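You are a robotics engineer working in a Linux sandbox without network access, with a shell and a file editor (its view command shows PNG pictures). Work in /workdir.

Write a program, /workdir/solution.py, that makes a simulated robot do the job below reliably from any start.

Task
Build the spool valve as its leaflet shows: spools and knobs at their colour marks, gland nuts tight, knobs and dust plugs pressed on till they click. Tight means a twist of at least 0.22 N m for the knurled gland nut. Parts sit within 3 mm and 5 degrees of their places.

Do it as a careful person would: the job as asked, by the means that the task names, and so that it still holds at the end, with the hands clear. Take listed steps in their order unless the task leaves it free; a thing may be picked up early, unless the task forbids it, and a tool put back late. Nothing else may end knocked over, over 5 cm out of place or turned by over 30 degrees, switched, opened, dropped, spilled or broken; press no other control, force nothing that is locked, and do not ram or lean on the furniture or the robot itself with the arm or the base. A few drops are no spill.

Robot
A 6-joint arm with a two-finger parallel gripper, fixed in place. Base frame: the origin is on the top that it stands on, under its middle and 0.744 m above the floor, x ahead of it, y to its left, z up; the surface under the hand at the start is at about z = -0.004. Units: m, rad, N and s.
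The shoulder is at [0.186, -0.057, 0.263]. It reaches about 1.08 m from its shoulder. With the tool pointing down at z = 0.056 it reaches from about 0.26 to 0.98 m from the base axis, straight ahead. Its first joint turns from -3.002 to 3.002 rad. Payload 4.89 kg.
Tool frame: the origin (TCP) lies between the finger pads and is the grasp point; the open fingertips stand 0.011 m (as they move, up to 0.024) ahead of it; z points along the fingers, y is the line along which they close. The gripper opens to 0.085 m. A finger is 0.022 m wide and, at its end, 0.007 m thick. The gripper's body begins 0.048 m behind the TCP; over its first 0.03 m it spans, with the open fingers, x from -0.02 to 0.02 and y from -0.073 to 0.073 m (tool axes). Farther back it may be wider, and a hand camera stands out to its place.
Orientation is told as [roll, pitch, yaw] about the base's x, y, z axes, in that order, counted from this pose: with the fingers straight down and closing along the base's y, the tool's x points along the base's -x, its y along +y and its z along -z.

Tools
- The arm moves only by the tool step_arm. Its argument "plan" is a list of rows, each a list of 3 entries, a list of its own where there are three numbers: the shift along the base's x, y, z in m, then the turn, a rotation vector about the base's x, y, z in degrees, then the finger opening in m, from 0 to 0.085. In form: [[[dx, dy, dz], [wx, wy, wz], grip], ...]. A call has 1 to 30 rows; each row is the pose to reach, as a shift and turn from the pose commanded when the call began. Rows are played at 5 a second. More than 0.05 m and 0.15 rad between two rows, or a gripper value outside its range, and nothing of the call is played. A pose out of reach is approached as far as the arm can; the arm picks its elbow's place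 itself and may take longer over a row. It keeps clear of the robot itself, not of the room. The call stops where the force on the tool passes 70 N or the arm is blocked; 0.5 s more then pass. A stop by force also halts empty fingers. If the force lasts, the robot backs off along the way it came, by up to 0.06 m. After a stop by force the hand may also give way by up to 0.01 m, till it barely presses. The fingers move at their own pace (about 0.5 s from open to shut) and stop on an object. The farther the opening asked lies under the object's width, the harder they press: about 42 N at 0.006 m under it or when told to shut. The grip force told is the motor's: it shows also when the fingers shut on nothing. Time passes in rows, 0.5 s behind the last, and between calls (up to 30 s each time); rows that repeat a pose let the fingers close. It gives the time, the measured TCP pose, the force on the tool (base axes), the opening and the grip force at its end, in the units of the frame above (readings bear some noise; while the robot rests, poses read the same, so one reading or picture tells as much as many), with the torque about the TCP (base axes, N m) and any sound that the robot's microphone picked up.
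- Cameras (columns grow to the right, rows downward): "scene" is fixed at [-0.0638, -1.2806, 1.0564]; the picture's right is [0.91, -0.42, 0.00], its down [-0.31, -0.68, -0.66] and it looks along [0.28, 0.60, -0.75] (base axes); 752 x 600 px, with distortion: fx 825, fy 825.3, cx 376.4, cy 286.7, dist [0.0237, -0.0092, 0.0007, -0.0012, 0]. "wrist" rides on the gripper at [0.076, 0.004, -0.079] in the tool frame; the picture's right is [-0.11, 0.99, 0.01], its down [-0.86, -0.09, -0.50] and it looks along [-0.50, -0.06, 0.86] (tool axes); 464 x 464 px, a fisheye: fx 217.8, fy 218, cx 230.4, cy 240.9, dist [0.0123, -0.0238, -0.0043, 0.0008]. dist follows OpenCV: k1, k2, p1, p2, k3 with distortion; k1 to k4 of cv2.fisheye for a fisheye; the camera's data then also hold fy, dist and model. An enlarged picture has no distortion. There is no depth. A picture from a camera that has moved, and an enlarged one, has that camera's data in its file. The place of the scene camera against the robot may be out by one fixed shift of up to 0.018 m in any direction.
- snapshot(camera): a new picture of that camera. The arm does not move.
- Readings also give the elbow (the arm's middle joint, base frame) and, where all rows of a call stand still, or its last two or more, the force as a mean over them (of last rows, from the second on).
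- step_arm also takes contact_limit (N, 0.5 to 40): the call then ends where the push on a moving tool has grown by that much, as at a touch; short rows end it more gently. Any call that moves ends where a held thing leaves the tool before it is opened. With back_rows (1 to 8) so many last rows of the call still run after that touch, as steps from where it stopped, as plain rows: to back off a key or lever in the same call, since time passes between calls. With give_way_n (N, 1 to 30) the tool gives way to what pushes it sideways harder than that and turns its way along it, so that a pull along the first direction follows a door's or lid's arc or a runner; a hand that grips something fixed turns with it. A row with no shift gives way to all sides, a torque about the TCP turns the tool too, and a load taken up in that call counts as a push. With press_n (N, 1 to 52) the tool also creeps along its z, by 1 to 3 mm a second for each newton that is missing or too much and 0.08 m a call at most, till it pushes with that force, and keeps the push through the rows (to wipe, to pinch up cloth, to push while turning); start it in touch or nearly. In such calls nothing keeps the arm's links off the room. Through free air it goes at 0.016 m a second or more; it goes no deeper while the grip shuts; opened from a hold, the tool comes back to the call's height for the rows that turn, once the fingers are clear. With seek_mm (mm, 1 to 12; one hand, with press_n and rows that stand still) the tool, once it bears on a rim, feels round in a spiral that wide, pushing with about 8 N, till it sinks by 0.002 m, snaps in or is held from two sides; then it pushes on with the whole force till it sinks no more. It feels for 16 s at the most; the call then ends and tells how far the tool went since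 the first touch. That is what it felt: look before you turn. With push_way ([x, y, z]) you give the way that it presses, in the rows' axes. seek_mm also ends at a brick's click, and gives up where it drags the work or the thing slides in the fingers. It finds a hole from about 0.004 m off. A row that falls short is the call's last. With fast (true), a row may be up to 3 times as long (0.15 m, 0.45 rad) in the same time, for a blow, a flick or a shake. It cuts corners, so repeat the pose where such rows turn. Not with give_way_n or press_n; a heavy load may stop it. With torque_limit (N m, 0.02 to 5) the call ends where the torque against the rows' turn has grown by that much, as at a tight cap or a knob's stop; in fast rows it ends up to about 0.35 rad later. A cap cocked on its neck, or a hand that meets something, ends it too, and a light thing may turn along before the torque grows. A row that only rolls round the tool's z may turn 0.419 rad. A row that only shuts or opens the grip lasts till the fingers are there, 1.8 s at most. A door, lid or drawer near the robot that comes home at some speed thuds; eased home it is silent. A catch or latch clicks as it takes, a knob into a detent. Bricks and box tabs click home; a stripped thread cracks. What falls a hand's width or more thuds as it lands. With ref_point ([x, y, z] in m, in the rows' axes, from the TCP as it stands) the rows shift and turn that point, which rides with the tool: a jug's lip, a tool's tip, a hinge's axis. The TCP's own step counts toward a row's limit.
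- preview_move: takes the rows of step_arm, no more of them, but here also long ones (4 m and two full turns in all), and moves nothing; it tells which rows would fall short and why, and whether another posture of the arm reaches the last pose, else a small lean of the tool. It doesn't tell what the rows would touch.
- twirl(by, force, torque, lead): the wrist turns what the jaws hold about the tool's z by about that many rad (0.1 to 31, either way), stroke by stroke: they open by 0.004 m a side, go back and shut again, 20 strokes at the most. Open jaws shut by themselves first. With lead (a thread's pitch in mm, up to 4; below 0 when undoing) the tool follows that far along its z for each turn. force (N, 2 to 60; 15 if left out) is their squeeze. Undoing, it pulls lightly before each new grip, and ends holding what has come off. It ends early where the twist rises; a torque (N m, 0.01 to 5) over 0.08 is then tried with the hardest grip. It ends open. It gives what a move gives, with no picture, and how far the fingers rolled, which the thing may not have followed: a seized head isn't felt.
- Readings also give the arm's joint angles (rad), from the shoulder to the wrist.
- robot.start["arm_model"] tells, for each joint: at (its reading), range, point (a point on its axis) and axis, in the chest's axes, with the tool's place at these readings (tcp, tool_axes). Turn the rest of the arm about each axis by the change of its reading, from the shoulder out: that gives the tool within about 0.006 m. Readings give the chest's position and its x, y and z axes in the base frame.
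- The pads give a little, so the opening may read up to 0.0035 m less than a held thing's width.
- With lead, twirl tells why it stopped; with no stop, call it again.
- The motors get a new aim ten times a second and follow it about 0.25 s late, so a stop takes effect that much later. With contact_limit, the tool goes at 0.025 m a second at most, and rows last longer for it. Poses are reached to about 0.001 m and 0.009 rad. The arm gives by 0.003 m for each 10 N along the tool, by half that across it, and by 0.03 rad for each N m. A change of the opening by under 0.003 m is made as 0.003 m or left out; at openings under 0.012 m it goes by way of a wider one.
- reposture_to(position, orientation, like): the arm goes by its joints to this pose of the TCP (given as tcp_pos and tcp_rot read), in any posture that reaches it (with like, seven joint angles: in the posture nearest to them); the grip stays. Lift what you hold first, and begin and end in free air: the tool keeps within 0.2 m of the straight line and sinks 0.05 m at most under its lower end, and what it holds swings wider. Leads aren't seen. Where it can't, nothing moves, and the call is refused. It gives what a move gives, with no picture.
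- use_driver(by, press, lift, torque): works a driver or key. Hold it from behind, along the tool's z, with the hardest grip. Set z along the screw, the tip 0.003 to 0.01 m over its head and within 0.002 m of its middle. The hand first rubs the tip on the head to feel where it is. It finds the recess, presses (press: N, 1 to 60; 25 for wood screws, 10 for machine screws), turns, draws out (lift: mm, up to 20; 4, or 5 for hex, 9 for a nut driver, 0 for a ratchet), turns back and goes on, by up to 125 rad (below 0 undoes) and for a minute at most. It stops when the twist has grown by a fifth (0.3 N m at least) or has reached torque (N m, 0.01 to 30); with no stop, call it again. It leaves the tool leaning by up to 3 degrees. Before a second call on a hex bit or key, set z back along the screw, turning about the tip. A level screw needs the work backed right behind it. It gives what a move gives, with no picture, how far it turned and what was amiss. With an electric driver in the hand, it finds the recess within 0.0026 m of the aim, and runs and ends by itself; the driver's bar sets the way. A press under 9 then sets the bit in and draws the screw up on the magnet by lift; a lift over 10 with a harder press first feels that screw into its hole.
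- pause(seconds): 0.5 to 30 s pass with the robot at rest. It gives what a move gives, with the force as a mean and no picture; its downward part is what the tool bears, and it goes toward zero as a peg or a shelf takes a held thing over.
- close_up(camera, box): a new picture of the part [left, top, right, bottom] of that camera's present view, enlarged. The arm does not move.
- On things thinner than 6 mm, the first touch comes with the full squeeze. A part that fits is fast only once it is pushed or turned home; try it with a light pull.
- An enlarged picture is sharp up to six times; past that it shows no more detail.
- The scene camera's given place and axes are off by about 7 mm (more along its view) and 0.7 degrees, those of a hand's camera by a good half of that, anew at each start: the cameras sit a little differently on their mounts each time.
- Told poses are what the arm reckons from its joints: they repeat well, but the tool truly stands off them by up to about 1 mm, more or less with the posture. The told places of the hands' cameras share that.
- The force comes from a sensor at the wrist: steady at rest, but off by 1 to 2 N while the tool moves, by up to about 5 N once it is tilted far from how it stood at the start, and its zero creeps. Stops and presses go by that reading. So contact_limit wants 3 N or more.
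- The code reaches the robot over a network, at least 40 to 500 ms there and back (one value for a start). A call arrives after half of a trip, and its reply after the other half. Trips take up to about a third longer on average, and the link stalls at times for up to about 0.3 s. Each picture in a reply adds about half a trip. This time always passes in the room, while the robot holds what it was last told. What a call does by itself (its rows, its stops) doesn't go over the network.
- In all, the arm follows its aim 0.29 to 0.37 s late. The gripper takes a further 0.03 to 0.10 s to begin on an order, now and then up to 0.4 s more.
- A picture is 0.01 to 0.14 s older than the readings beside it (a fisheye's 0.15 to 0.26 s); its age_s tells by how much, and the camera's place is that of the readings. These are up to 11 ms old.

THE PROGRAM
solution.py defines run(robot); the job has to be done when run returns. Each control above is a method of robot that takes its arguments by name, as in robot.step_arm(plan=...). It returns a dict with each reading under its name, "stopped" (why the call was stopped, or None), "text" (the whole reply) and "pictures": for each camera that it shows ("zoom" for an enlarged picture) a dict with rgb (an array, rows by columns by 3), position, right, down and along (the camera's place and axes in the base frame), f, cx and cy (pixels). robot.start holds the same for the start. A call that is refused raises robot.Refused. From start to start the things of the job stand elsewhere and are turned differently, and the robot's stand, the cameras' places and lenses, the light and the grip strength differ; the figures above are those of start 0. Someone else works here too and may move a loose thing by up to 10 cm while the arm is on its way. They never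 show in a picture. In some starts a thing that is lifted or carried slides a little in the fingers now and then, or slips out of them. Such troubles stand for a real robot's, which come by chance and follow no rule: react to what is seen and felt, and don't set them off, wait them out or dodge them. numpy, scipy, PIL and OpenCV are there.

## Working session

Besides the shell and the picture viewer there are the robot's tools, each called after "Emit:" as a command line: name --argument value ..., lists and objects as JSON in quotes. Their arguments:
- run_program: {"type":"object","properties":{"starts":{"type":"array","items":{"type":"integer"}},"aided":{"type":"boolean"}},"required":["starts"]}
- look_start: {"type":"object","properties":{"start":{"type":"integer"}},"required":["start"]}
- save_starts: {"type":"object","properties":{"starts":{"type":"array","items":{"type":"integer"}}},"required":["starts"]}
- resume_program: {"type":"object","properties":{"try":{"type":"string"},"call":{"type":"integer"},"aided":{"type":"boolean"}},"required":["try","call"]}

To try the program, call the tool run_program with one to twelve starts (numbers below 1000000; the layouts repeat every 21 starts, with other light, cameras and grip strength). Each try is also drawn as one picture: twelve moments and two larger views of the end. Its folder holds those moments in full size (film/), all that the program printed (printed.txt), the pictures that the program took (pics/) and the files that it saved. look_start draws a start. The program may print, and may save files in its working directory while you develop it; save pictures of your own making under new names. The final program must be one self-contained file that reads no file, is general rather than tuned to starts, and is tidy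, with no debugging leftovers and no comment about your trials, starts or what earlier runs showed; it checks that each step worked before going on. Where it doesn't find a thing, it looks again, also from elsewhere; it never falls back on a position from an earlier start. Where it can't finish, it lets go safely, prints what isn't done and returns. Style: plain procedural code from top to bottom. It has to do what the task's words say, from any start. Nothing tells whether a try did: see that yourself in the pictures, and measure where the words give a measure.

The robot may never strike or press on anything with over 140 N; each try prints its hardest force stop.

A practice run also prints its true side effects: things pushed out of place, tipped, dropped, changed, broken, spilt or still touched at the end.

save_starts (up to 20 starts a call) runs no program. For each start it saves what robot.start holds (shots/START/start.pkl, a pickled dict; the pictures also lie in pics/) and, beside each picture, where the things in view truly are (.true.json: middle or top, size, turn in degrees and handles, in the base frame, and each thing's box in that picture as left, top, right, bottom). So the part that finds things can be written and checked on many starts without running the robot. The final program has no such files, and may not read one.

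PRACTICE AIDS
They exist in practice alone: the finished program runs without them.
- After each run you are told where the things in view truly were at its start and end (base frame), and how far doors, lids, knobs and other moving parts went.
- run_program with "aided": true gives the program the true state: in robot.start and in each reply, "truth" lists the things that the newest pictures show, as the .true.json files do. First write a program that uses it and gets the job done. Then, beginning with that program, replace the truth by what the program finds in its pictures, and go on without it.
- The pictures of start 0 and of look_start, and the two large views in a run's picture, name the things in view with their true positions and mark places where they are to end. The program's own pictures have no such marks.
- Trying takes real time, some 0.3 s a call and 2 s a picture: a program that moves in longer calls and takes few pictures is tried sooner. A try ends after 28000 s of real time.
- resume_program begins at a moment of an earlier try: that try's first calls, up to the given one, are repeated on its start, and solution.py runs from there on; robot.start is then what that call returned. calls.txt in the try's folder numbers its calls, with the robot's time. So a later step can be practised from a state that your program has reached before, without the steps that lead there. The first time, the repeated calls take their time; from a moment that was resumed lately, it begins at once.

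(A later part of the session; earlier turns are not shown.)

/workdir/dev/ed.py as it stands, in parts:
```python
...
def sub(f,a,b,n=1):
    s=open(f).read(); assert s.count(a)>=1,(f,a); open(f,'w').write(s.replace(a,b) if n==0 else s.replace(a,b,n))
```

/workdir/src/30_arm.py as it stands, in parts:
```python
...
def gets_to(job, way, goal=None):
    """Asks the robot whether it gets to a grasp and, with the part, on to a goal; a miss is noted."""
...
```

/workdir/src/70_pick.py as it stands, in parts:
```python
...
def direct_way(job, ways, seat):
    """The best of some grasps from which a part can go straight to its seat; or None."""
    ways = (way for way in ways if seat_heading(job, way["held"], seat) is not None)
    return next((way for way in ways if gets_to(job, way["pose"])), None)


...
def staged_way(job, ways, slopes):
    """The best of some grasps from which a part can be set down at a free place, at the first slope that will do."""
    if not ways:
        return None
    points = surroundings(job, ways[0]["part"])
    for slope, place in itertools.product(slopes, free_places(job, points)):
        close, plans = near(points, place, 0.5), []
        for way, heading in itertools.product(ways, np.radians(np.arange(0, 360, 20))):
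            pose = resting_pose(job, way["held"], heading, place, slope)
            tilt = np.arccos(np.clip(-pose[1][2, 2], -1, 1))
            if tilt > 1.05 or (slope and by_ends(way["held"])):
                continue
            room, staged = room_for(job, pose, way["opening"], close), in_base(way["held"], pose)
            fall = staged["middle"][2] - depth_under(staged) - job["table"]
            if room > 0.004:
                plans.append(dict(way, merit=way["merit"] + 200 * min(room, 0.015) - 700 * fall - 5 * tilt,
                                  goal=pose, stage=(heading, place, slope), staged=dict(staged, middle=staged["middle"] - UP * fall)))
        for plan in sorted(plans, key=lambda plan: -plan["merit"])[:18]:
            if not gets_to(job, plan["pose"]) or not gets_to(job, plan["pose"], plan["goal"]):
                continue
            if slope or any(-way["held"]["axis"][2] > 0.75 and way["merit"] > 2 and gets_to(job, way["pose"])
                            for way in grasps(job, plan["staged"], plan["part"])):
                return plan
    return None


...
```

```bash
cd /workdir && cat src/80_fit.py src/90_run.py | cut -c1-220; cat dev/ed.py; cat dev/t43.py | head -40
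```

```text
# ---------------------------------------------------------------- fitting a part

def list_seats(job):
    """All places that take a part, in the leaflet's order."""
    for kind in ORDER:
        for hole, colour in zip(job["ports" if kind == "plug" else "necks"], job["colours"]):
            entry, inside_at, home = (top_of(hole) + UP * depth * job["scale"] / 1000 for depth in DEPTHS[kind])
            name = f"{kind} in port {'PT'[job['colours'].index(colour)]}" if kind == "plug" else f"{kind} at {colour}"
            job["seats"].append({"kind": kind, "colour": colour if kind in ("spool", "knob") else None, "name": name,
                                 "mouth": top_of(hole), "entry": entry, "inside": inside_at, "home": home,
                                 "surveys": 0, "done": False})


def part_at(job, seat):
    part = new_part(seat["kind"], job["scale"], seat["home"], colour=seat["colour"])
    return dict(part, middle=top_of(part))


def height_over_home(job, seat):
    """Looks at a seat; tells how far its part stands over home, or None if none is seen there."""
    part, bore = part_at(job, seat), new_part("bore", job["scale"], seat["mouth"] - UP * NECK_RISE * job["scale"])
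    bore["middle"] = foot_of(bore)
    screens = [other for other in job["fitted"] if apart(other["middle"], seat["home"]) < 0.01]
    screens.append(job["boxes"][0] if seat["kind"] == "plug" else bore)
    lifts = np.arange(-0.002, seat["entry"][2] - seat["home"][2] + 0.003, 0.001)
    if seat["kind"] == "sleeve":
        lifts = lifts[np.abs(top_of(part)[2] + lifts - seat["mouth"][2]) > 0.005]
    models = [dict(part, middle=part["middle"] + UP * lift) for lift in lifts]
    for swing in (0, 0.6):
        pose = (seat["mouth"] + 0.065 * UP, tool_axes(job["front"] + swing))
        travel(job, *raised(job, pose, 0.05, np.concatenate([surroundings(job), skin(part)])), grip=0.05, rest=4)
        view = close_view(job, at_height(part["middle"], max(top_of(part)[2] - 0.01, seat["mouth"][2])), 0.042)
        seen = best_places([view], models, np.zeros((1, 3)), screens)[0]
        seen = refine([view], seen, [UP, job["axes"][:, 0]], (), screens)
        dbg("SEATED", seat["name"], ((seen["middle"] - part["middle"]) @ job["axes"] * 1000).round(2), seen["fit"], seen["score"],
            tint(paint_of(job, [view], seen)), looks_right(job, [view], seen))
        empty = seat["kind"] == "sleeve" and paint_of(job, [view], seen).sum() < 0.4 * paint_of(job, [view], bore).sum()
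        if likeness(seen) > 0.6 and looks_right(job, [view], seen) and not empty:
            return seen["middle"][2] - part["middle"][2]
    return None


def foot_height(job):
    return foot_of(in_base(job["held"], tool_pose(job)))[2]


def insert(job, seat):
    """Lowers the held part into or onto its seat, with small shifts if it catches; tells whether it went in."""
    heading = seat_heading(job, job["held"], seat, 0.2)
    if heading is None or travel(job, *setting_pose(job["held"], heading, seat["entry"] + 0.012 * UP), rest=4):
        return False
    nudges = [np.zeros(3)] * 2 + [reach * level(2.4 * k) for k, reach in enumerate(np.linspace(0.0007, 0.002, 10))]
    for nudge in nudges:
        if not check_hold(job):
            return False
        move(job, *setting_pose(job["held"], heading, seat["entry"] + nudge + 0.004 * UP), rest=1)
        lowest = release_pose(job["held"], heading, seat)[0][2]
        feel_down(job, lowest, 9, 0.002 if seat["kind"] in PRESSED else 0.003)
        dbg("INSERT", seat["name"], "foot over inside/home", (foot_height(job) - seat["inside"][2]) * 1000, (foot_height(job) - seat["home"][2]) * 1000,
            "off", ((foot_of(in_base(job["held"], tool_pose(job))) - seat["home"]) @ job["axes"] * 1000)[:2].round(2), job["now"]["ft_force"])
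        if not holding(job) or foot_height(job) < seat["inside"][2]:
            return holding(job)
        move(job, *setting_pose(job["held"], heading, seat["entry"] + 0.012 * UP), rest=4)
    return False


def clicked(job):
    return any("snap" in sound or "click" in sound for sound in job["heard"])


def push_down(job, seat, height, force):
    """Presses with the fingertips on a part that stands at a height over home; tells the height felt at the end."""
    gap = {"bush": 0.014, "seal": 0.014, "nut": 0.018}.get(seat["kind"], 0.0)
    end = top_of(part_at(job, seat)) + UP * tip_reach(gap)
    end[2] = max(end[2], seat["mouth"][2] + tip_reach(gap))
    move(job, at_height(end, max(job["aim"][0][2], end[2] + height + 0.008)), tool_axes(job["front"]))
    set_grip(job, gap)
    feel_down(job, end[2] - 0.002, 5)
    if force > 40:
        play(job, [job["aim"]] * 15, press_n=force)
    else:
        feel_down(job, end[2] - 0.003 - force * 0.00035, force, 0.001)
    felt = tool_pose(job)[0][2] - end[2]
    rise(job, 0.025)
    rise(job, 0.01 + seat["entry"][2] - seat["home"][2])
    return felt


def tighten(job, seat, height):
    """Screws a nut down from a height over home; tells whether the twist asked for was reached."""
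    nut = part_at(job, seat)
    nut.update(middle=nut["middle"] + UP * height, width=2 * nut["radius"])
    pose = grasp_pose(nut, tool_axes(job["front"]), *np.array(HOLDS["nut"][0][:2]) * job["scale"] / 1000)
    move(job, at_height(pose[0], job["aim"][0][2]), pose[1], grip=nut["width"] + 0.009)
    feel_down(job, pose[0][2], 8, 0.005)
    for _ in range(2):
        reply = take_reply(job, job["robot"].twirl(by=31, force=15, torque=NUT_TORQUE, lead=NUT_PITCH))
        if reply["stopped"]:
            break
    job["aim"], job["grip"] = tool_pose(job), min(reply["finger_gap"], 0.085)
    rise(job, 0.045)
    return "torque asked" in (reply["stopped"] or "")


def height_by_touch(job, seat):
    """For a part that is not seen on its seat: its height over home as felt; None if it is found elsewhere or gone."""
    wanted = missing(job).count((seat["kind"], seat["colour"]))
    look_round(job, seat["home"])
    if missing(job).count((seat["kind"], seat["colour"])) < wanted:
        return None
    height = seat["entry"][2] - seat["home"][2]
    travel(job, top_of(part_at(job, seat)) + UP * (height + 0.04), tool_axes(job["front"]))
    height = push_down(job, seat, height, 8)
    return height if height > -0.003 else None


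def bring_home(job, seat, fast):
    """Checks a part on its seat, and presses or turns it till it is home and fast; tells whether it is there."""
    for force in (38, 52, 52, None):
        height = height_over_home(job, seat)
        if height is None:
            height = height_by_touch(job, seat)
        if height is None or (fast and height < 0.0025):
            return height is not None
        dbg("HELP", seat["name"], height, fast)
        if force is None:
            raise Trouble(f"the {seat['name']} does not go home")
        if seat["kind"] == "nut" and height < 0.009:
            fast = tighten(job, seat, height)
        else:
            push_down(job, seat, height, force if seat["kind"] in PRESSED else force / 2)
            fast = fast or (seat["kind"] in PRESSED and clicked(job))


def deliver(job, seat):
    """Takes the held part to its seat and fits it; tells whether that is done."""
    job["heard"], loose_fit = [], seat["kind"] not in ("nut", *PRESSED)
    if insert(job, seat):
        height = foot_height(job) - seat["home"][2]
        if seat["kind"] in PRESSED and not clicked(job):
            feel_down(job, job["aim"][0][2] - height - 0.011, 26, 0.001)
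        let_go(job, 0.04)
        return bring_home(job, seat, tighten(job, seat, height) if seat["kind"] == "nut" else loose_fit or clicked(job))
    if holding(job):
        put_aside(job)
        return False
    point = note_loss(job)
    if apart(point, seat["home"]) < 0.04 and height_over_home(job, seat) is not None:
        return bring_home(job, seat, loose_fit)
    look_round(job, point)
    return False


def note_loss(job):
    """Waits for a part that has slipped out to come to rest; tells about where it fell."""
    dbg("TROUBLE", job["now"]["stopped"], job["now"]["finger_gap"], job["heard"])
    point = in_base(job["held"], tool_pose(job))["middle"]
    job["held"] = None
    set_grip(job, job["now"]["finger_gap"] + 0.015)
    take_reply(job, job["robot"].pause(seconds=3))
    return point


def lower_anywhere(job):
    """Lowers the held part as it is onto a free place and lets go; tells the place."""
    place = free_places(job, surroundings(job))[0]
    travel(job, place + 0.13 * UP, tool_axes(bearing(job["shoulder"] - place)))
    feel_down(job, job["table"] + 0.026, 4)
    let_go(job, 0.05)
    return place


def put_aside(job):
    """Sets down a held part that does not go in, so that it is looked at and taken anew."""
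    dbg("TROUBLE put aside", job["held"])
    way = {"merit": 0, "part": None, "pose": job["aim"], "held": job["held"], "opening": job["held"]["width"] + 0.009}
    plan = staged_way(job, [way], [np.pi / 2] * (job["held"]["kind"] != "spool") + [0, np.pi / 2])
    if plan and set_down(job, *plan["stage"]):
        look_again(job, job["loose"][-1])
    else:
        look_round(job, lower_anywhere(job) if holding(job) else note_loss(job))


def fetch(job, seat):
    """Takes a part for a seat, or makes one step towards that: a search, or setting it down better."""
    parts = [part for part in job["loose"] if (part["kind"], part["colour"]) == (seat["kind"], seat["colour"])]
    way, known = None, -1
    while parts and not way and known < len(job["unreached"]):
        known, way = len(job["unreached"]), best_way(job, parts, seat)
    if not way:
        if seat["surveys"] == len(SURVEYS):
            raise Trouble(f"the {seat['name']} " + ("cannot be taken from where it lies" if parts else "was not found"))
        dbg("TROUBLE no way", parts)
        job["doubted"] += parts
        job["unreached"] = []
        survey(job, *SURVEYS[seat["surveys"]])
        seat["surveys"] += 1
        return
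    dbg("TAKE", seat["name"], way["part"], way["merit"], np.degrees([wrapped(bearing(way["pose"][1][:, 0]) - job["front"]),
        np.arcsin(way["pose"][1][2, 0])]).round(), way["opening"], way["held"]["middle"], way.get("stage"))
    if not approach(job, way):
        look_again(job, way["part"])
    elif room_for(job, way["pose"], way["opening"], surroundings(job, way["part"], False)) < 0.0002:
        dbg("REPLAN")
        job["failed"].append(way["pose"])
    elif not take(job, way):
        dbg("TROUBLE take", job["now"]["finger_gap"])
        job["failed"].append(way["pose"])
        job["doubted"].append(way["part"])
        look_round(job, way["part"]["middle"])
    elif "stage" in way and not set_down(job, *way["stage"]) and not holding(job):
        look_round(job, note_loss(job))


def fit_part(job, seat):
    """Fetches and fits one part, starting over after each mishap."""
    job["unreached"] = []
    for _ in range(20):
        if not job["held"]:
            fetch(job, seat)
        if job["held"] and deliver(job, seat):
            job["fitted"].append(part_at(job, seat))
            seat["done"] = True
            return
    raise Trouble(f"the {seat['name']} could not be fitted")


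# ---------------------------------------------------------------- the job

def new_job(robot):
    job = {"robot": robot, "now": robot.start, "lens": robot.start["pictures"]["wrist"], "grip": 0.085, "held": None,
           "error": np.zeros(6), "table": 0.0, "clutter": np.zeros((0, 3)), "leaflet": np.zeros((0, 3))}
    job.update({name: [] for name in ("heard", "loose", "fitted", "doubted", "failed", "boxes", "rack", "necks", "ports",
                                      "seats", "places", "backdrop", "unreached")})
    job["aim"] = position, axes = tool_pose(job)
    wrist = as_view(job["lens"])
    job["mount"] = ((wrist["eye"] - position) @ axes, axes.T @ wrist["axes"])
    job["shoulder"] = np.add(robot.start["chest position"], robot.start["arm_model"]["point"][0])
    column = [job["shoulder"] + 0.08 * level(k / 3) + z * UP for k in range(19) for z in np.arange(-0.2, 0.1, 0.02)]
    job["own"] = np.concatenate([skin(new_box(np.zeros(3), np.eye(3), BASE_BLOCK)), column])
    job["own"] = job["own"][job["own"][:, 2] > -0.01]
    return job


def withdraw(job):
    """Sets down anything that is still held and lifts the hand clear."""
    if holding(job):
        lower_anywhere(job)
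    rise(job, max(0.02, job["table"] + 0.25 - job["aim"][0][2]))


def run(robot):
    job = new_job(robot)
    _JOB.append(job)
    try:
        measure_body(job)
        dbg("CAL", job["error"], job["origin"], job["scale"], job["table"])
        measure_seats(job)
        list_seats(job)
        survey(job)
        for seat in job["seats"]:
            fit_part(job, seat)
        print("The valve is built.")
    except (Trouble, robot.Refused) as trouble:
        undone = [seat["name"] for seat in job["seats"] if not seat["done"]]
        print(f"Stopped, because {trouble}. Not done: {', '.join(undone) or 'the whole valve'}.")
    withdraw(job)
A='src/30_arm.py'; F='src/60_find.py'; P='src/70_pick.py'; T='src/80_fit.py'; L='src/40_look.py'; B='src/50_body.py'; G='src/20_geom.py'; H='src/10_head.py'; R='src/90_run.py'
def sub(f,a,b,n=1):
    s=open(f).read(); assert s.count(a)>=1,(f,a); open(f,'w').write(s.replace(a,b) if n==0 else s.replace(a,b,n))
exec(open('/workdir/dev/common.py').read())
R=Replay('016_start21'); job,k=pickle.load(open(glob.glob(R.d+'/state_86.pkl')[0],'rb')); job['backdrop']=[]
class Rb:
    def preview_move(s,plan): print('preview',len(plan),np.round(plan[-1][0],3)); return {'text':'ok'}
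job['robot']=Rb()
t=time.time(); w=best_way(job,[p for p in job['loose'] if p['kind']=='sleeve'],job['seats'][0]); print(w['merit'],time.time()-t)
p=[p for p in job['loose'] if p['kind']=='nut'][0]; p['axis']=-UP
t=time.time(); w=best_way(job,[p],job['seats'][12]); print(w['merit'],w['stage'],time.time()-t)
a=(job['shoulder']+[0.3,0.1,-0.1],tool_axes(3)); b=(job['shoulder']+[-0.1,-0.3,-0.1],tool_axes(1.5))
L=np.array([p for p,_ in line(job,a,b)]); print(len(L),np.linalg.norm(np.diff(L,axis=0),axis=1).max(),L[-1]-b[0],min(apart(p,job['shoulder']) for p in L))
D=pickle.load(open('/tmp/insp.pkl','rb'))
for o in D:
    if o['run']=='016_start21' and o['i'] in (120,223,779,845):
        lead=o['lead']; lead['floor']=lead['middle'][2]-depth_under(lead); job['loose']=[]
        p=rest_of(job,[R.view(j) for j in o['idx']],lead); dbg(p,likeness(p))
```

```bash
cd /workdir && cat > /tmp/e.py <<'EOF'
exec(open('dev/ed.py').read())
sub(P,'gets_to(job, way["pose"])','gets_to(job, way)',0)
sub(P,'if not gets_to(job, plan["pose"]) or not gets_to(job, plan["pose"], plan["goal"]):','if not gets_to(job, plan) or not gets_to(job, plan, plan["goal"]):')
EOF
python /tmp/e.py && grep -n "gets_to" src/*.py | cut -c1-200; cat src/20_geom.py src/40_look.py src/50_body.py | cut -c1-200
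```

```text
src/30_arm.py:221:def gets_to(job, way, goal=None):
src/70_pick.py:127:    return next((way for way in ways if gets_to(job, way)), None)
src/70_pick.py:171:            if not gets_to(job, plan) or not gets_to(job, plan, plan["goal"]):
src/70_pick.py:173:            if slope or any(-way["held"]["axis"][2] > 0.75 and way["merit"] > 2 and gets_to(job, way)


# ---------------------------------------------------------------- geometry

def unit(vectors):
    vectors = np.asarray(vectors, float)
    return vectors / np.maximum(np.linalg.norm(vectors, axis=-1, keepdims=True), 1e-12)


def turn(vector):
    return Rotation.from_rotvec(vector).as_matrix()


def turn_between(old, new):
    return Rotation.from_matrix(new @ old.T).as_rotvec()


def level(angle):
    return np.array([np.cos(angle), np.sin(angle), 0.0])


def bearing(vector):
    return float(np.arctan2(vector[1], vector[0]))


def wrapped(angle):
    return (angle + np.pi) % (2 * np.pi) - np.pi


def apart(a, b):
    """Distance between two points as seen from above."""
    return float(np.hypot(a[0] - b[0], a[1] - b[1]))


def at_height(point, z):
    return np.array([point[0], point[1], z])


def axes_round(axis):
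    """Right-handed axes whose third one is the given one."""
    first = unit(np.cross(UP if abs(axis[2]) < 0.9 else [0.0, 1.0, 0.0], axis))
    return np.stack([first, np.cross(axis, first), axis], 1)


def new_part(kind, scale, middle, axis=UP, colour=None):
    radius, length = np.max(SECTIONS[kind], 0) * scale / 1000
    return {"kind": kind, "colour": colour, "scale": scale, "radius": radius, "length": length,
            "middle": np.array(middle, float), "axis": np.array(axis, float)}


def foot_of(part):
    return part["middle"] - part["axis"] * part["length"] / 2


def top_of(part):
    return part["middle"] + part["axis"] * part["length"] / 2


def lies(part):
    return bool(abs(part["axis"][2]) < 0.985)


def section_of(part):
    """The half section in metres, with heights counted from the middle."""
    return np.array(SECTIONS[part["kind"]]) * part["scale"] / 1000 - [0, part["length"] / 2]


def radius_at(part, height):
    """The outer radius at a height over the foot."""
    section = section_of(part) + [0, part["length"] / 2]
    return max(max(a[0], b[0]) for a, b in zip(section, np.roll(section, -1, 0)) if a[1] <= height <= b[1])


def depth_under(part):
    """How far the lowest point lies under the middle."""
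    rise = part["axis"][2]
    return float(np.max(section_of(part) @ [np.sqrt(max(0.0, 1 - rise ** 2)), -rise]))


@functools.lru_cache(None)
def section_mask(kind):
    mask = np.zeros((1100, 400), np.uint8)
    cv2.fillPoly(mask, [np.round(np.array(SECTIONS[kind]) * 10 + [0, 20]).astype(np.int32)], 1)
    return cv2.erode(mask, np.ones((3, 3), np.uint8)) > 0


def inside(thing, points):
    """Which points lie in a part, or in a box given by middle, axes and half sizes."""
    offset = points - thing["middle"]
    if "half" in thing:
        return (np.abs(offset @ thing["axes"]) < thing["half"]).all(-1)
    along = offset @ thing["axis"]
    out = np.sqrt(np.maximum((offset ** 2).sum(-1) - along ** 2, 0))
    rows = np.clip((along + thing["length"] / 2) * 1e4 / thing["scale"] + 20.5, 0, 1099).astype(int)
    columns = np.clip(out * 1e4 / thing["scale"] + 0.5, 0, 399).astype(int)
    return section_mask(thing["kind"])[rows, columns]


def in_sight(points, eye, things):
    rays = points[:, None] + np.geomspace(0.0006, 0.12, 40)[:, None] * unit(eye - points)[:, None]
    seen = np.ones(len(points), bool)
    for thing in things:
        seen &= ~inside(thing, rays).any(1)
    return seen


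def outline(part, eye, spacing, screens=()):
    """Points, directions and weights of the edges of a part that are seen from eye."""
    section, axes = section_of(part), axes_round(part["axis"])
    local = (eye - part["middle"]) @ axes
    sides = np.roll(section, -1, 0) - section
    normals = unit(sides[:, ::-1] * [1, -1])
    pieces = []
    for k, (r, z) in enumerate(section):
        before, after = normals[k - 1], normals[k]
        angles = np.linspace(0, 2 * np.pi, int(2 * np.pi * r / spacing), endpoint=False)
        c, s = np.cos(angles), np.sin(angles)
        to_eye = np.stack([local[0] * c + local[1] * s - r, 0 * c + local[2] - z], 1)
        first, second = to_eye @ before > 0, to_eye @ after > 0
        convex = before[0] * after[1] > before[1] * after[0]
        weight = 1.0 * (convex & (first != second)) + 0.3 * (first & second & (before @ after < 0.85))
        pieces.append(np.stack([r * c, r * s, 0 * c + z, -s, c, 0 * c, weight], 1))
        lever = after[0] * np.hypot(local[0], local[1])
        grazing = after[0] * r - after[1] * (local[2] - z)
        count = int(np.hypot(*sides[k]) / spacing + 0.5)
        if lever > abs(grazing) and count:
            line = section[k] + np.outer((np.arange(count) + 0.5) / count, sides[k])
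            for sign in (-1, 1):
                spread = np.stack([level(bearing(local) + sign * np.arccos(grazing / lever)), UP])
                pieces.append(np.c_[line @ spread, np.tile(unit(sides[k]) @ spread, (count, 1)), np.ones(count)])
    edges = np.concatenate(pieces)
    edges = edges[edges[:, 6] > 0]
    points = part["middle"] + edges[:, :3] @ axes.T
    seen = in_sight(points, eye, [part, *screens])
    return points[seen], edges[seen, 3:6] @ axes.T, edges[seen, 6]


# ---------------------------------------------------------------- pictures

def as_view(picture, error=np.zeros(6)):
    """A picture as a pinhole view, with the camera's mounting error taken out."""
    left, _, right = np.linalg.svd(np.stack([picture["right"], picture["down"], picture["along"]], 1))
    axes = left @ right
    return {"rgb": picture["rgb"], "f": picture["f"], "centre": np.array([picture["cx"], picture["cy"]]),
            "eye": picture["position"] + axes @ error[:3], "axes": axes @ turn(error[3:])}


def project(view, points):
    local = (points - view["eye"]) @ view["axes"]
    return view["centre"] + view["f"] * local[..., :2] / np.maximum(local[..., 2:], 1e-3)


def rays_of(view, pixels):
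    flat = (np.asarray(pixels, float) - view["centre"]) / view["f"]
    return flat @ view["axes"][:, :2].T + view["axes"][:, 2]


def on_plane(view, pixels, z):
    rays = rays_of(view, pixels)
    return view["eye"] + rays * (z - view["eye"][2]) / np.minimum(rays[..., 2:], -1e-3)


def fisheye_pixels(lens, rays):
    """Where rays, given in the camera's axes, fall in the wrist picture."""
    out = np.maximum(np.hypot(rays[..., 0], rays[..., 1]), 1e-9)
    angle = np.arctan2(out, rays[..., 2])
    bent = angle * np.polyval([*lens["dist"][::-1], 1], angle ** 2) / out
    return rays[..., :2] * bent[..., None] * [lens["f"], lens["fy"]] + [lens["cx"], lens["cy"]]


def sample(image, pixels):
    grid = np.asarray(pixels, np.float32).reshape(len(pixels), -1, 2)
    values = cv2.remap(image, grid, None, cv2.INTER_LINEAR, borderMode=cv2.BORDER_REPLICATE)
    return values.reshape(np.shape(pixels)[:-1] + image.shape[2:])


def prepare(view):
    """Adds the shades, the usable area and the field of edge directions to a view."""
    rgb = view["rgb"].astype(np.float32)
    view["shades"] = cv2.GaussianBlur(rgb, (0, 0), 0.8)
    dimmed = np.log(view["shades"] + 25)
    usable = view.get("usable", np.ones(rgb.shape[:2], np.uint8))
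    view["usable"] = cv2.erode(usable, np.ones((7, 7), np.uint8), borderType=cv2.BORDER_CONSTANT, borderValue=0)
    gx, gy = (cv2.Sobel(dimmed, -1, *order, scale=0.125) for order in ((1, 0), (0, 1)))
    field = np.dstack([(gx * gx - gy * gy).sum(2), 2 * (gx * gy).sum(2)])
    power = np.linalg.norm(field, axis=2)
    view["grain"] = max(float(np.sqrt(np.median(power[view["usable"] > 0]))), 0.004)
    view["edges"] = field * (view["usable"] / (power + (4 * view["grain"]) ** 2))[..., None]
    return view


def drawn(view, part, spacing, screens):
    """A part's outline in a view: points, pixels, normals in the picture, weights."""
    points, directions, weights = outline(part, view["eye"], spacing, [*screens, *view.get("screens", ())])
    pixels = project(view, points)
    along = unit(project(view, points + 1e-4 * directions) - pixels)
    return points, pixels, along[:, ::-1] * [1, -1], weights


def match(view, part, shifts, screens=(), spacing=0.003):
    """For each shift of a part: the outline length that lies on edges, and the length in view."""
    points, _, normals, weights = drawn(view, part, spacing, screens)
    if not len(points):
        return np.zeros(len(shifts)), np.zeros(len(shifts))
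    lens = view["axes"] @ [[view["f"], 0, 0], [0, view["f"], 0], [*view["centre"], 1]]
    x, y, z = map(np.add.outer, np.float32(shifts @ lens).T, np.float32((points - view["eye"]) @ lens).T)
    pixels = cv2.merge([x / np.maximum(z, 1e-3), y / np.maximum(z, 1e-3)])
    doubled = np.stack([normals[:, 0] ** 2 - normals[:, 1] ** 2, 2 * normals[:, 0] * normals[:, 1]], 1)
    usable, edges = sample(view["usable"], pixels), sample(view["edges"], pixels)
    edges = cv2.copyTo(edges, usable).reshape(len(shifts), -1)
    return edges @ np.float32(doubled * weights[:, None]).ravel() * spacing, usable @ weights * spacing


def nearest_edges(view, pixels, normals, reach):
    """How far along each normal the likeliest edge lies, in pixels, and how clear it is (0 to 1)."""
    steps = np.arange(-2 * reach - 1.5, 2 * reach + 1.6, 0.25)
    lines = sample(view["shades"], pixels[:, None] + steps[:, None] * normals[:, None])
    slope = 4 * np.linalg.norm(gaussian_filter1d(lines, 2, axis=1, order=1), axis=2)
    peaks = slope * (slope == maximum_filter(slope, (1, 5))) / (lines.mean(2) + 25)
    clear = peaks ** 2 / (peaks ** 2 + (4 * view["grain"]) ** 2)
    best = (clear * peaks ** 0.3 * np.exp(-0.5 * (steps / reach) ** 2)).argmax(1)
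    return steps[best], clear[np.arange(len(best)), best] * sample(view["usable"], pixels)


def refine(views, part, slides, turns=(), screens=()):
    """Slides and turns a part till its outline lies on the edges; "fit" tells how much of it does."""
    motions = np.array([[*way, 0, 0, 0] for way in slides] + [[0, 0, 0, *(30 * way)] for way in turns], float)
    part = dict(part, fit=0.0)
    for tolerance in (0.001, 0.0007, 0.0005, 0.0004, 0.0003, 0.0003):
        rows, misses, trust, hits, total = [], [], [], 0.0, 0.0
        for view in views:
            points, pixels, normals, weights = drawn(view, part, 0.0008, screens)
            if not len(points):
                continue
            size = view["f"] / ((part["middle"] - view["eye"]) @ view["axes"][:, 2])
            reach = float(np.clip(tolerance * size, 1.0, 8.0))
            miss, clear = nearest_edges(view, pixels, normals, reach)
            moves = motions[:, None, :3] + np.cross(motions[:, None, 3:], points - part["middle"])
            rows.append(((project(view, points + 1e-5 * moves) - pixels) * normals).sum(2).T / 1e-5)
            misses.append(miss)
            trust.append(weights * clear / (1 + (miss / reach) ** 2) ** 2)
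            hits += weights @ ((clear > 0.3) & (np.abs(miss) <= 1.5 * reach))
            total += weights @ sample(view["usable"], pixels)
        if total < 15:
            return dict(part, fit=0.0)
        rows, misses, trust = np.concatenate(rows), np.concatenate(misses), np.concatenate(trust)
        normal = rows.T * trust @ rows + 1e6 * np.eye(len(motions))
        step = np.linalg.solve(normal, rows.T * trust @ misses) @ motions
        part.update(middle=part["middle"] + step[:3], axis=turn(step[3:]) @ part["axis"], fit=hits / total)
    return part


# ---------------------------------------------------------------- looking

def camera_over(job, point, heading):
    """The pose, within reach, that brings the wrist camera nearest to a point."""
    inward = unit(at_height(job["shoulder"] - point, 0))
    inward *= 1 if apart(point, job["shoulder"]) > 0.5 else -1
    for shift, swing in itertools.product(np.arange(0, 0.8, 0.02), (0, 0.4, -0.4)):
        axes = tool_axes(heading + swing)
        position = point + shift * inward - axes @ job["mount"][0]
        if reaches(job, (position, axes)):
            return position, axes
    raise Trouble("no pose to look from is within reach")


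def close_picture(job, point, radius):
    """An enlarged wrist picture of what lies within radius of a point."""
    position, axes = tool_pose(job)
    ray = ((point - position) @ axes - job["mount"][0]) @ job["mount"][1]
    size = np.array(job["lens"]["rgb"].shape[1::-1])
    middle = np.clip(fisheye_pixels(job["lens"], ray), 0.1 * size, 0.9 * size)
    half = max(30, job["lens"]["f"] * np.arctan(radius / np.linalg.norm(ray)))
    box = np.r_[np.maximum(middle - half, 0), np.minimum(middle + half, size)]
    return job["robot"].close_up(camera="wrist", box=[int(edge) for edge in box])["pictures"]["zoom"]


def close_view(job, point, radius):
    """The same as a view; it also holds the tool's pose and the fingers that may hide things."""
    picture = close_picture(job, point, radius)
    told, view = as_view(picture), prepare(as_view(picture, job["error"]))
    axes = told["axes"] @ job["mount"][1].T
    position = told["eye"] - axes @ job["mount"][0]
    view["tool"] = (position, axes)
    view["screens"] = hand_at(view["tool"], job["now"]["finger_gap"], 0.0005)[:6]
    return view


def straighten(job, picture, across, focal=260):
    """A fisheye picture redrawn as seen straight down, its rows along across; the hand is left out."""
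    lens = as_view(picture, job["error"])
    down = unit(np.cross(-UP, across))
    view = {"picture": picture, "eye": lens["eye"], "f": focal, "centre": np.full(2, 1.4 * focal),
            "axes": np.stack([across, down, np.cross(across, down)], 1)}
    rays = rays_of(view, np.indices([int(2.8 * focal)] * 2).T) @ lens["axes"]
    pixels = fisheye_pixels(picture, rays)
    size = np.array(picture["rgb"].shape[1::-1])
    view["rgb"] = sample(picture["rgb"], pixels)
    free = cv2.circle(np.zeros(size[::-1], np.uint8), size // 2, int(0.48 * size.min()), 1, -1)
    for box in hand_at((np.zeros(3), np.eye(3)), picture["gap"], 0.002)[:12]:
        rim = fisheye_pixels(picture, (skin(box) - job["mount"][0]) @ job["mount"][1] - job["error"][:3])
        cv2.fillConvexPoly(free, cv2.convexHull(np.int32(rim)), 0)
    view["usable"] = sample(free, pixels)
    return view


def wide_view(job):
    picture = job["robot"].snapshot(camera="wrist")["pictures"]["wrist"]
    view = prepare(straighten(job, dict(picture, gap=job["now"]["finger_gap"]), level(0)))
    return dict(view, shades=np.uint8(view["shades"] + 0.5))


def tint(rgb):
    """Hue in degrees and saturation of colours."""
    rgb = np.asarray(rgb, np.float32)
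    hsv = cv2.cvtColor(rgb.reshape(1, -1, 3), cv2.COLOR_RGB2HSV).reshape(rgb.shape)
    return hsv[..., 0], hsv[..., 1]


def hue_gap(a, b):
    return np.abs((a - b + 180) % 360 - 180)


def name_colours(hues):
    """The three colour names in the order that suits three hues best, and the worst mismatch."""
    order = min(itertools.permutations(HUES), key=lambda names: sum(hue_gap(HUES[n], h) ** 2 for n, h in zip(names, hues)))
    return order, max(hue_gap(HUES[n], h) for n, h in zip(order, hues))


# ---------------------------------------------------------------- the valve body

def colour_patches(view, z):
    """Coloured patches of a mark's size on a grey face at height z: middle, hue, the grey round them."""
    rgb = cv2.GaussianBlur(view["rgb"].astype(np.float32), (0, 0), 0.7)
    light = rgb.min(2)
    pale = (light > np.percentile(light, 60)) & (rgb.max(2) < 250)
    white = np.median(rgb[pale] / light[pale, None], 0) if pale.any() else np.ones(3)
    count, labels, stats, _ = cv2.connectedComponentsWithStats(np.uint8(tint(rgb / white)[1] > 0.3), connectivity=4)
    patches = []
    for k in 1 + np.flatnonzero(stats[1:, 4] > 20):
        x, y, w, h = stats[k, :4]
        if min(x, y) < 6 or x + w > rgb.shape[1] - 6 or y + h > rgb.shape[0] - 6:
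            continue
        window = np.s_[y - 6:y + h + 6, x - 6:x + w + 6]
        mask, colours = labels[window] == k, rgb[window]
        points = on_plane(view, np.dstack(np.mgrid[window][::-1]), z)
        sides = np.sqrt(12 * np.abs(np.linalg.eigvalsh(np.cov(points[mask][:, :2].T))))[::-1] / MARK_SIZE
        if sides.min() < 0.7 or sides.max() > 1.45:
            continue
        beyond = distance_transform_edt(~mask)
        colour, grey = np.median(colours[mask], 0), np.median(colours[(beyond > 2) & (beyond < 5)], 0)
        share = (colours - grey) @ (colour - grey) / max(np.sum((colour - grey) ** 2), 1)
        area = np.clip(2 * share - 0.5, 0, 1) * (beyond < 3) * ((points - view["eye"]) @ view["axes"][:, 2]) ** 3
        if area.sum() > 0:
            patches.append({"middle": np.tensordot(area, points, 2) / area.sum(),
                            "hue": float(tint(colour / (grey + 1))[0]), "grey": grey})
    return patches


def find_marks(view, z):
    """The body's three colour marks, from left to right with the necks behind them; or None."""
    best, found = 0.75, None
    for trio in itertools.permutations(colour_patches(view, z), 3):
        left, middle, right = (patch["middle"] for patch in trio)
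        scale = apart(left, right) / (2 * MARK_PITCH)
        if not 0.8 < scale < 1.2 or apart(middle, (left + right) / 2) > 0.004:
            continue
        colours, mismatch = name_colours([patch["hue"] for patch in trio])
        row = np.linspace(left, right, 5) + np.cross(UP, unit(right - left)) * NECK_BACK * scale + UP * NECK_RISE
        spots = sample(view["rgb"], project(view, row[:, None] + [0.008 * level(angle) for angle in range(6)]))
        shade = np.median(spots[::2]) / (np.median(spots[1::2], (1, 2)).min() + 1)
        if mismatch < 40 and shade < best:
            best, found = shade, [dict(patch, colour=colour) for patch, colour in zip(trio, colours)]
    return found


def find_body(job):
    """The colour marks as the wrist camera sees them from high above."""
    scene, top = as_view(job["robot"].start["pictures"]["scene"]), job["table"] + BODY_HEIGHT
    marks = find_marks(scene, top)
    centre = on_plane(scene, scene["centre"], top)
    places = ([marks[1]["middle"]] if marks else []) + [centre] + [centre + 0.2 * level(angle) for angle in range(6)]
    for place in places:
        heading = bearing(job["shoulder"] - place)
        travel(job, *camera_over(job, at_height(place, job["table"] + 0.4), heading), grip=0.085)
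        marks = find_marks(as_view(close_picture(job, place, 0.16)), top) or find_marks(wide_view(job), top)
        if marks:
            return marks
        marks = find_marks(as_view(job["robot"].snapshot(camera="scene")["pictures"]["scene"]), top)
        if marks and len(places) < 11:
            places.insert(next(k for k, other in enumerate(places) if other is place) + 1, marks[1]["middle"])
    raise Trouble("the valve body was not found")


def fit_camera(sightings, marks):
    """The wrist camera's mounting error and the marks' places that explain all sightings best."""
    def misses(x):
        seen = [project(as_view(picture, x[:6]), x[6:].reshape(3, 3)) - pixels for picture, pixels in sightings]
        return np.r_[np.ravel(seen), x[:3] * 40, x[3:6] * 20]

    x = np.r_[np.zeros(6), np.ravel(marks)]
    for loss in ("soft_l1", "cauchy"):
        x = least_squares(misses, x, loss=loss, f_scale=0.6, x_scale=1e-3).x
    return x[:6], x[6:].reshape(3, 3), float(np.percentile(np.abs(misses(x)), 75))


def on_body(job, along, back, up):
    return job["origin"] + job["axes"] @ [along, back, up] * job["scale"]


def measure_body(job):
    """Places the body and calibrates the wrist camera on its marks; a touch settles the height."""
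    found = find_body(job)
    colours, marks = [mark["colour"] for mark in found], np.array([mark["middle"] for mark in found])
    sightings, greys, votes = [], [], 0
    home = bearing(job["shoulder"] - marks[1]) - 0.25
    for swing, aside, height in CALIBRATION_VIEWS:
        axes = tool_axes(home + swing)
        travel(job, marks[1] + axes @ [-0.03, aside, -height], axes, rest=4)
        picture = close_picture(job, marks[1], 0.095)
        view = as_view(picture)
        found = find_marks(view, marks[1, 2])
        for way in (1, -1):
            if found and [mark["colour"] for mark in found[::way]] == colours:
                sightings.append((picture, project(view, np.array([mark["middle"] for mark in found[::way]]))))
                greys += [mark["grey"] / mark["grey"].mean() for mark in found]
                votes += way
    job["error"], marks, miss = fit_camera(sightings, marks)
    if len(sightings) < 7 or miss > 1.5:
        raise Trouble("the wrist camera could not be calibrated on the colour marks")
    if votes < 0:
        colours, marks = colours[::-1], marks[::-1]
    along = level(bearing(marks[2] - marks[0]))
    job["colours"] = colours
    job.update(origin=marks.mean(0), axes=np.stack([along, np.cross(UP, along), UP], 1), white=np.median(greys, 0),
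               scale=apart(marks[0], marks[2]) / (2 * MARK_PITCH), front=bearing(along) - np.pi / 2)
    spot = on_body(job, 0, -0.01, 0) + UP * tip_reach(0)
    travel(job, spot + UP * 0.025, tool_axes(job["front"]), grip=0)
    if not feel_down(job, spot[2] - 0.02, 4, 0.0016):
        raise Trouble("the top of the body was not felt")
    excess = tool_pose(job)[0][2] - spot[2]
    job["origin"] = job["origin"] + UP * excess
    job["error"][:3] -= job["mount"][1][2] * excess
    job["table"] = on_body(job, 0, 0, -BODY_HEIGHT)[2]
    job["boxes"] = [new_box(on_body(job, 0, 0.0167, -BODY_HEIGHT / 2), job["axes"],
                            np.array([0.1, 0.0475, BODY_HEIGHT / 2]) * job["scale"])]
    for end, back in itertools.product((-0.108, 0.108), (-0.0118, 0.0452)):
        job["boxes"].append(new_box(on_body(job, end, back, 0.002 - BODY_HEIGHT), job["axes"], [0.008, 0.009, 0.002]))


def measure_seats(job):
    """Finds the mouths of the three necks and the two ports from close by."""
    necks = [on_body(job, k * MARK_PITCH, NECK_BACK, NECK_RISE) for k in (-1, 0, 1)]
    mouths = [("neck", point) for point in necks] + [("port", on_body(job, *port)) for port in PORTS]
    axes, views = tool_axes(job["front"]), []
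    for along, back in ((-0.033, 0.03), (-0.033, 0.09), (0.033, 0.09), (0.033, 0.03)):
        travel(job, on_body(job, along, back, 0.045), axes, grip=0.085, rest=4)
        views.append(close_view(job, on_body(job, along, 0.02, 0), 0.058))
    for kind, point in mouths:
        hole = new_part(kind, job["scale"], point)
        hole["middle"] = foot_of(hole)
        seen = refine(views, refine(views, hole, np.eye(3)[:2]), np.eye(3))
        dbg("SEAT", kind, (seen["middle"] - hole["middle"]) @ job["axes"] * 1000, seen["fit"])
        if seen["fit"] > 0.5 and np.linalg.norm(seen["middle"] - hole["middle"]) < 0.003:
            hole = seen
        job[kind + "s"].append(hole)
    job["fitted"] += job["necks"]
```

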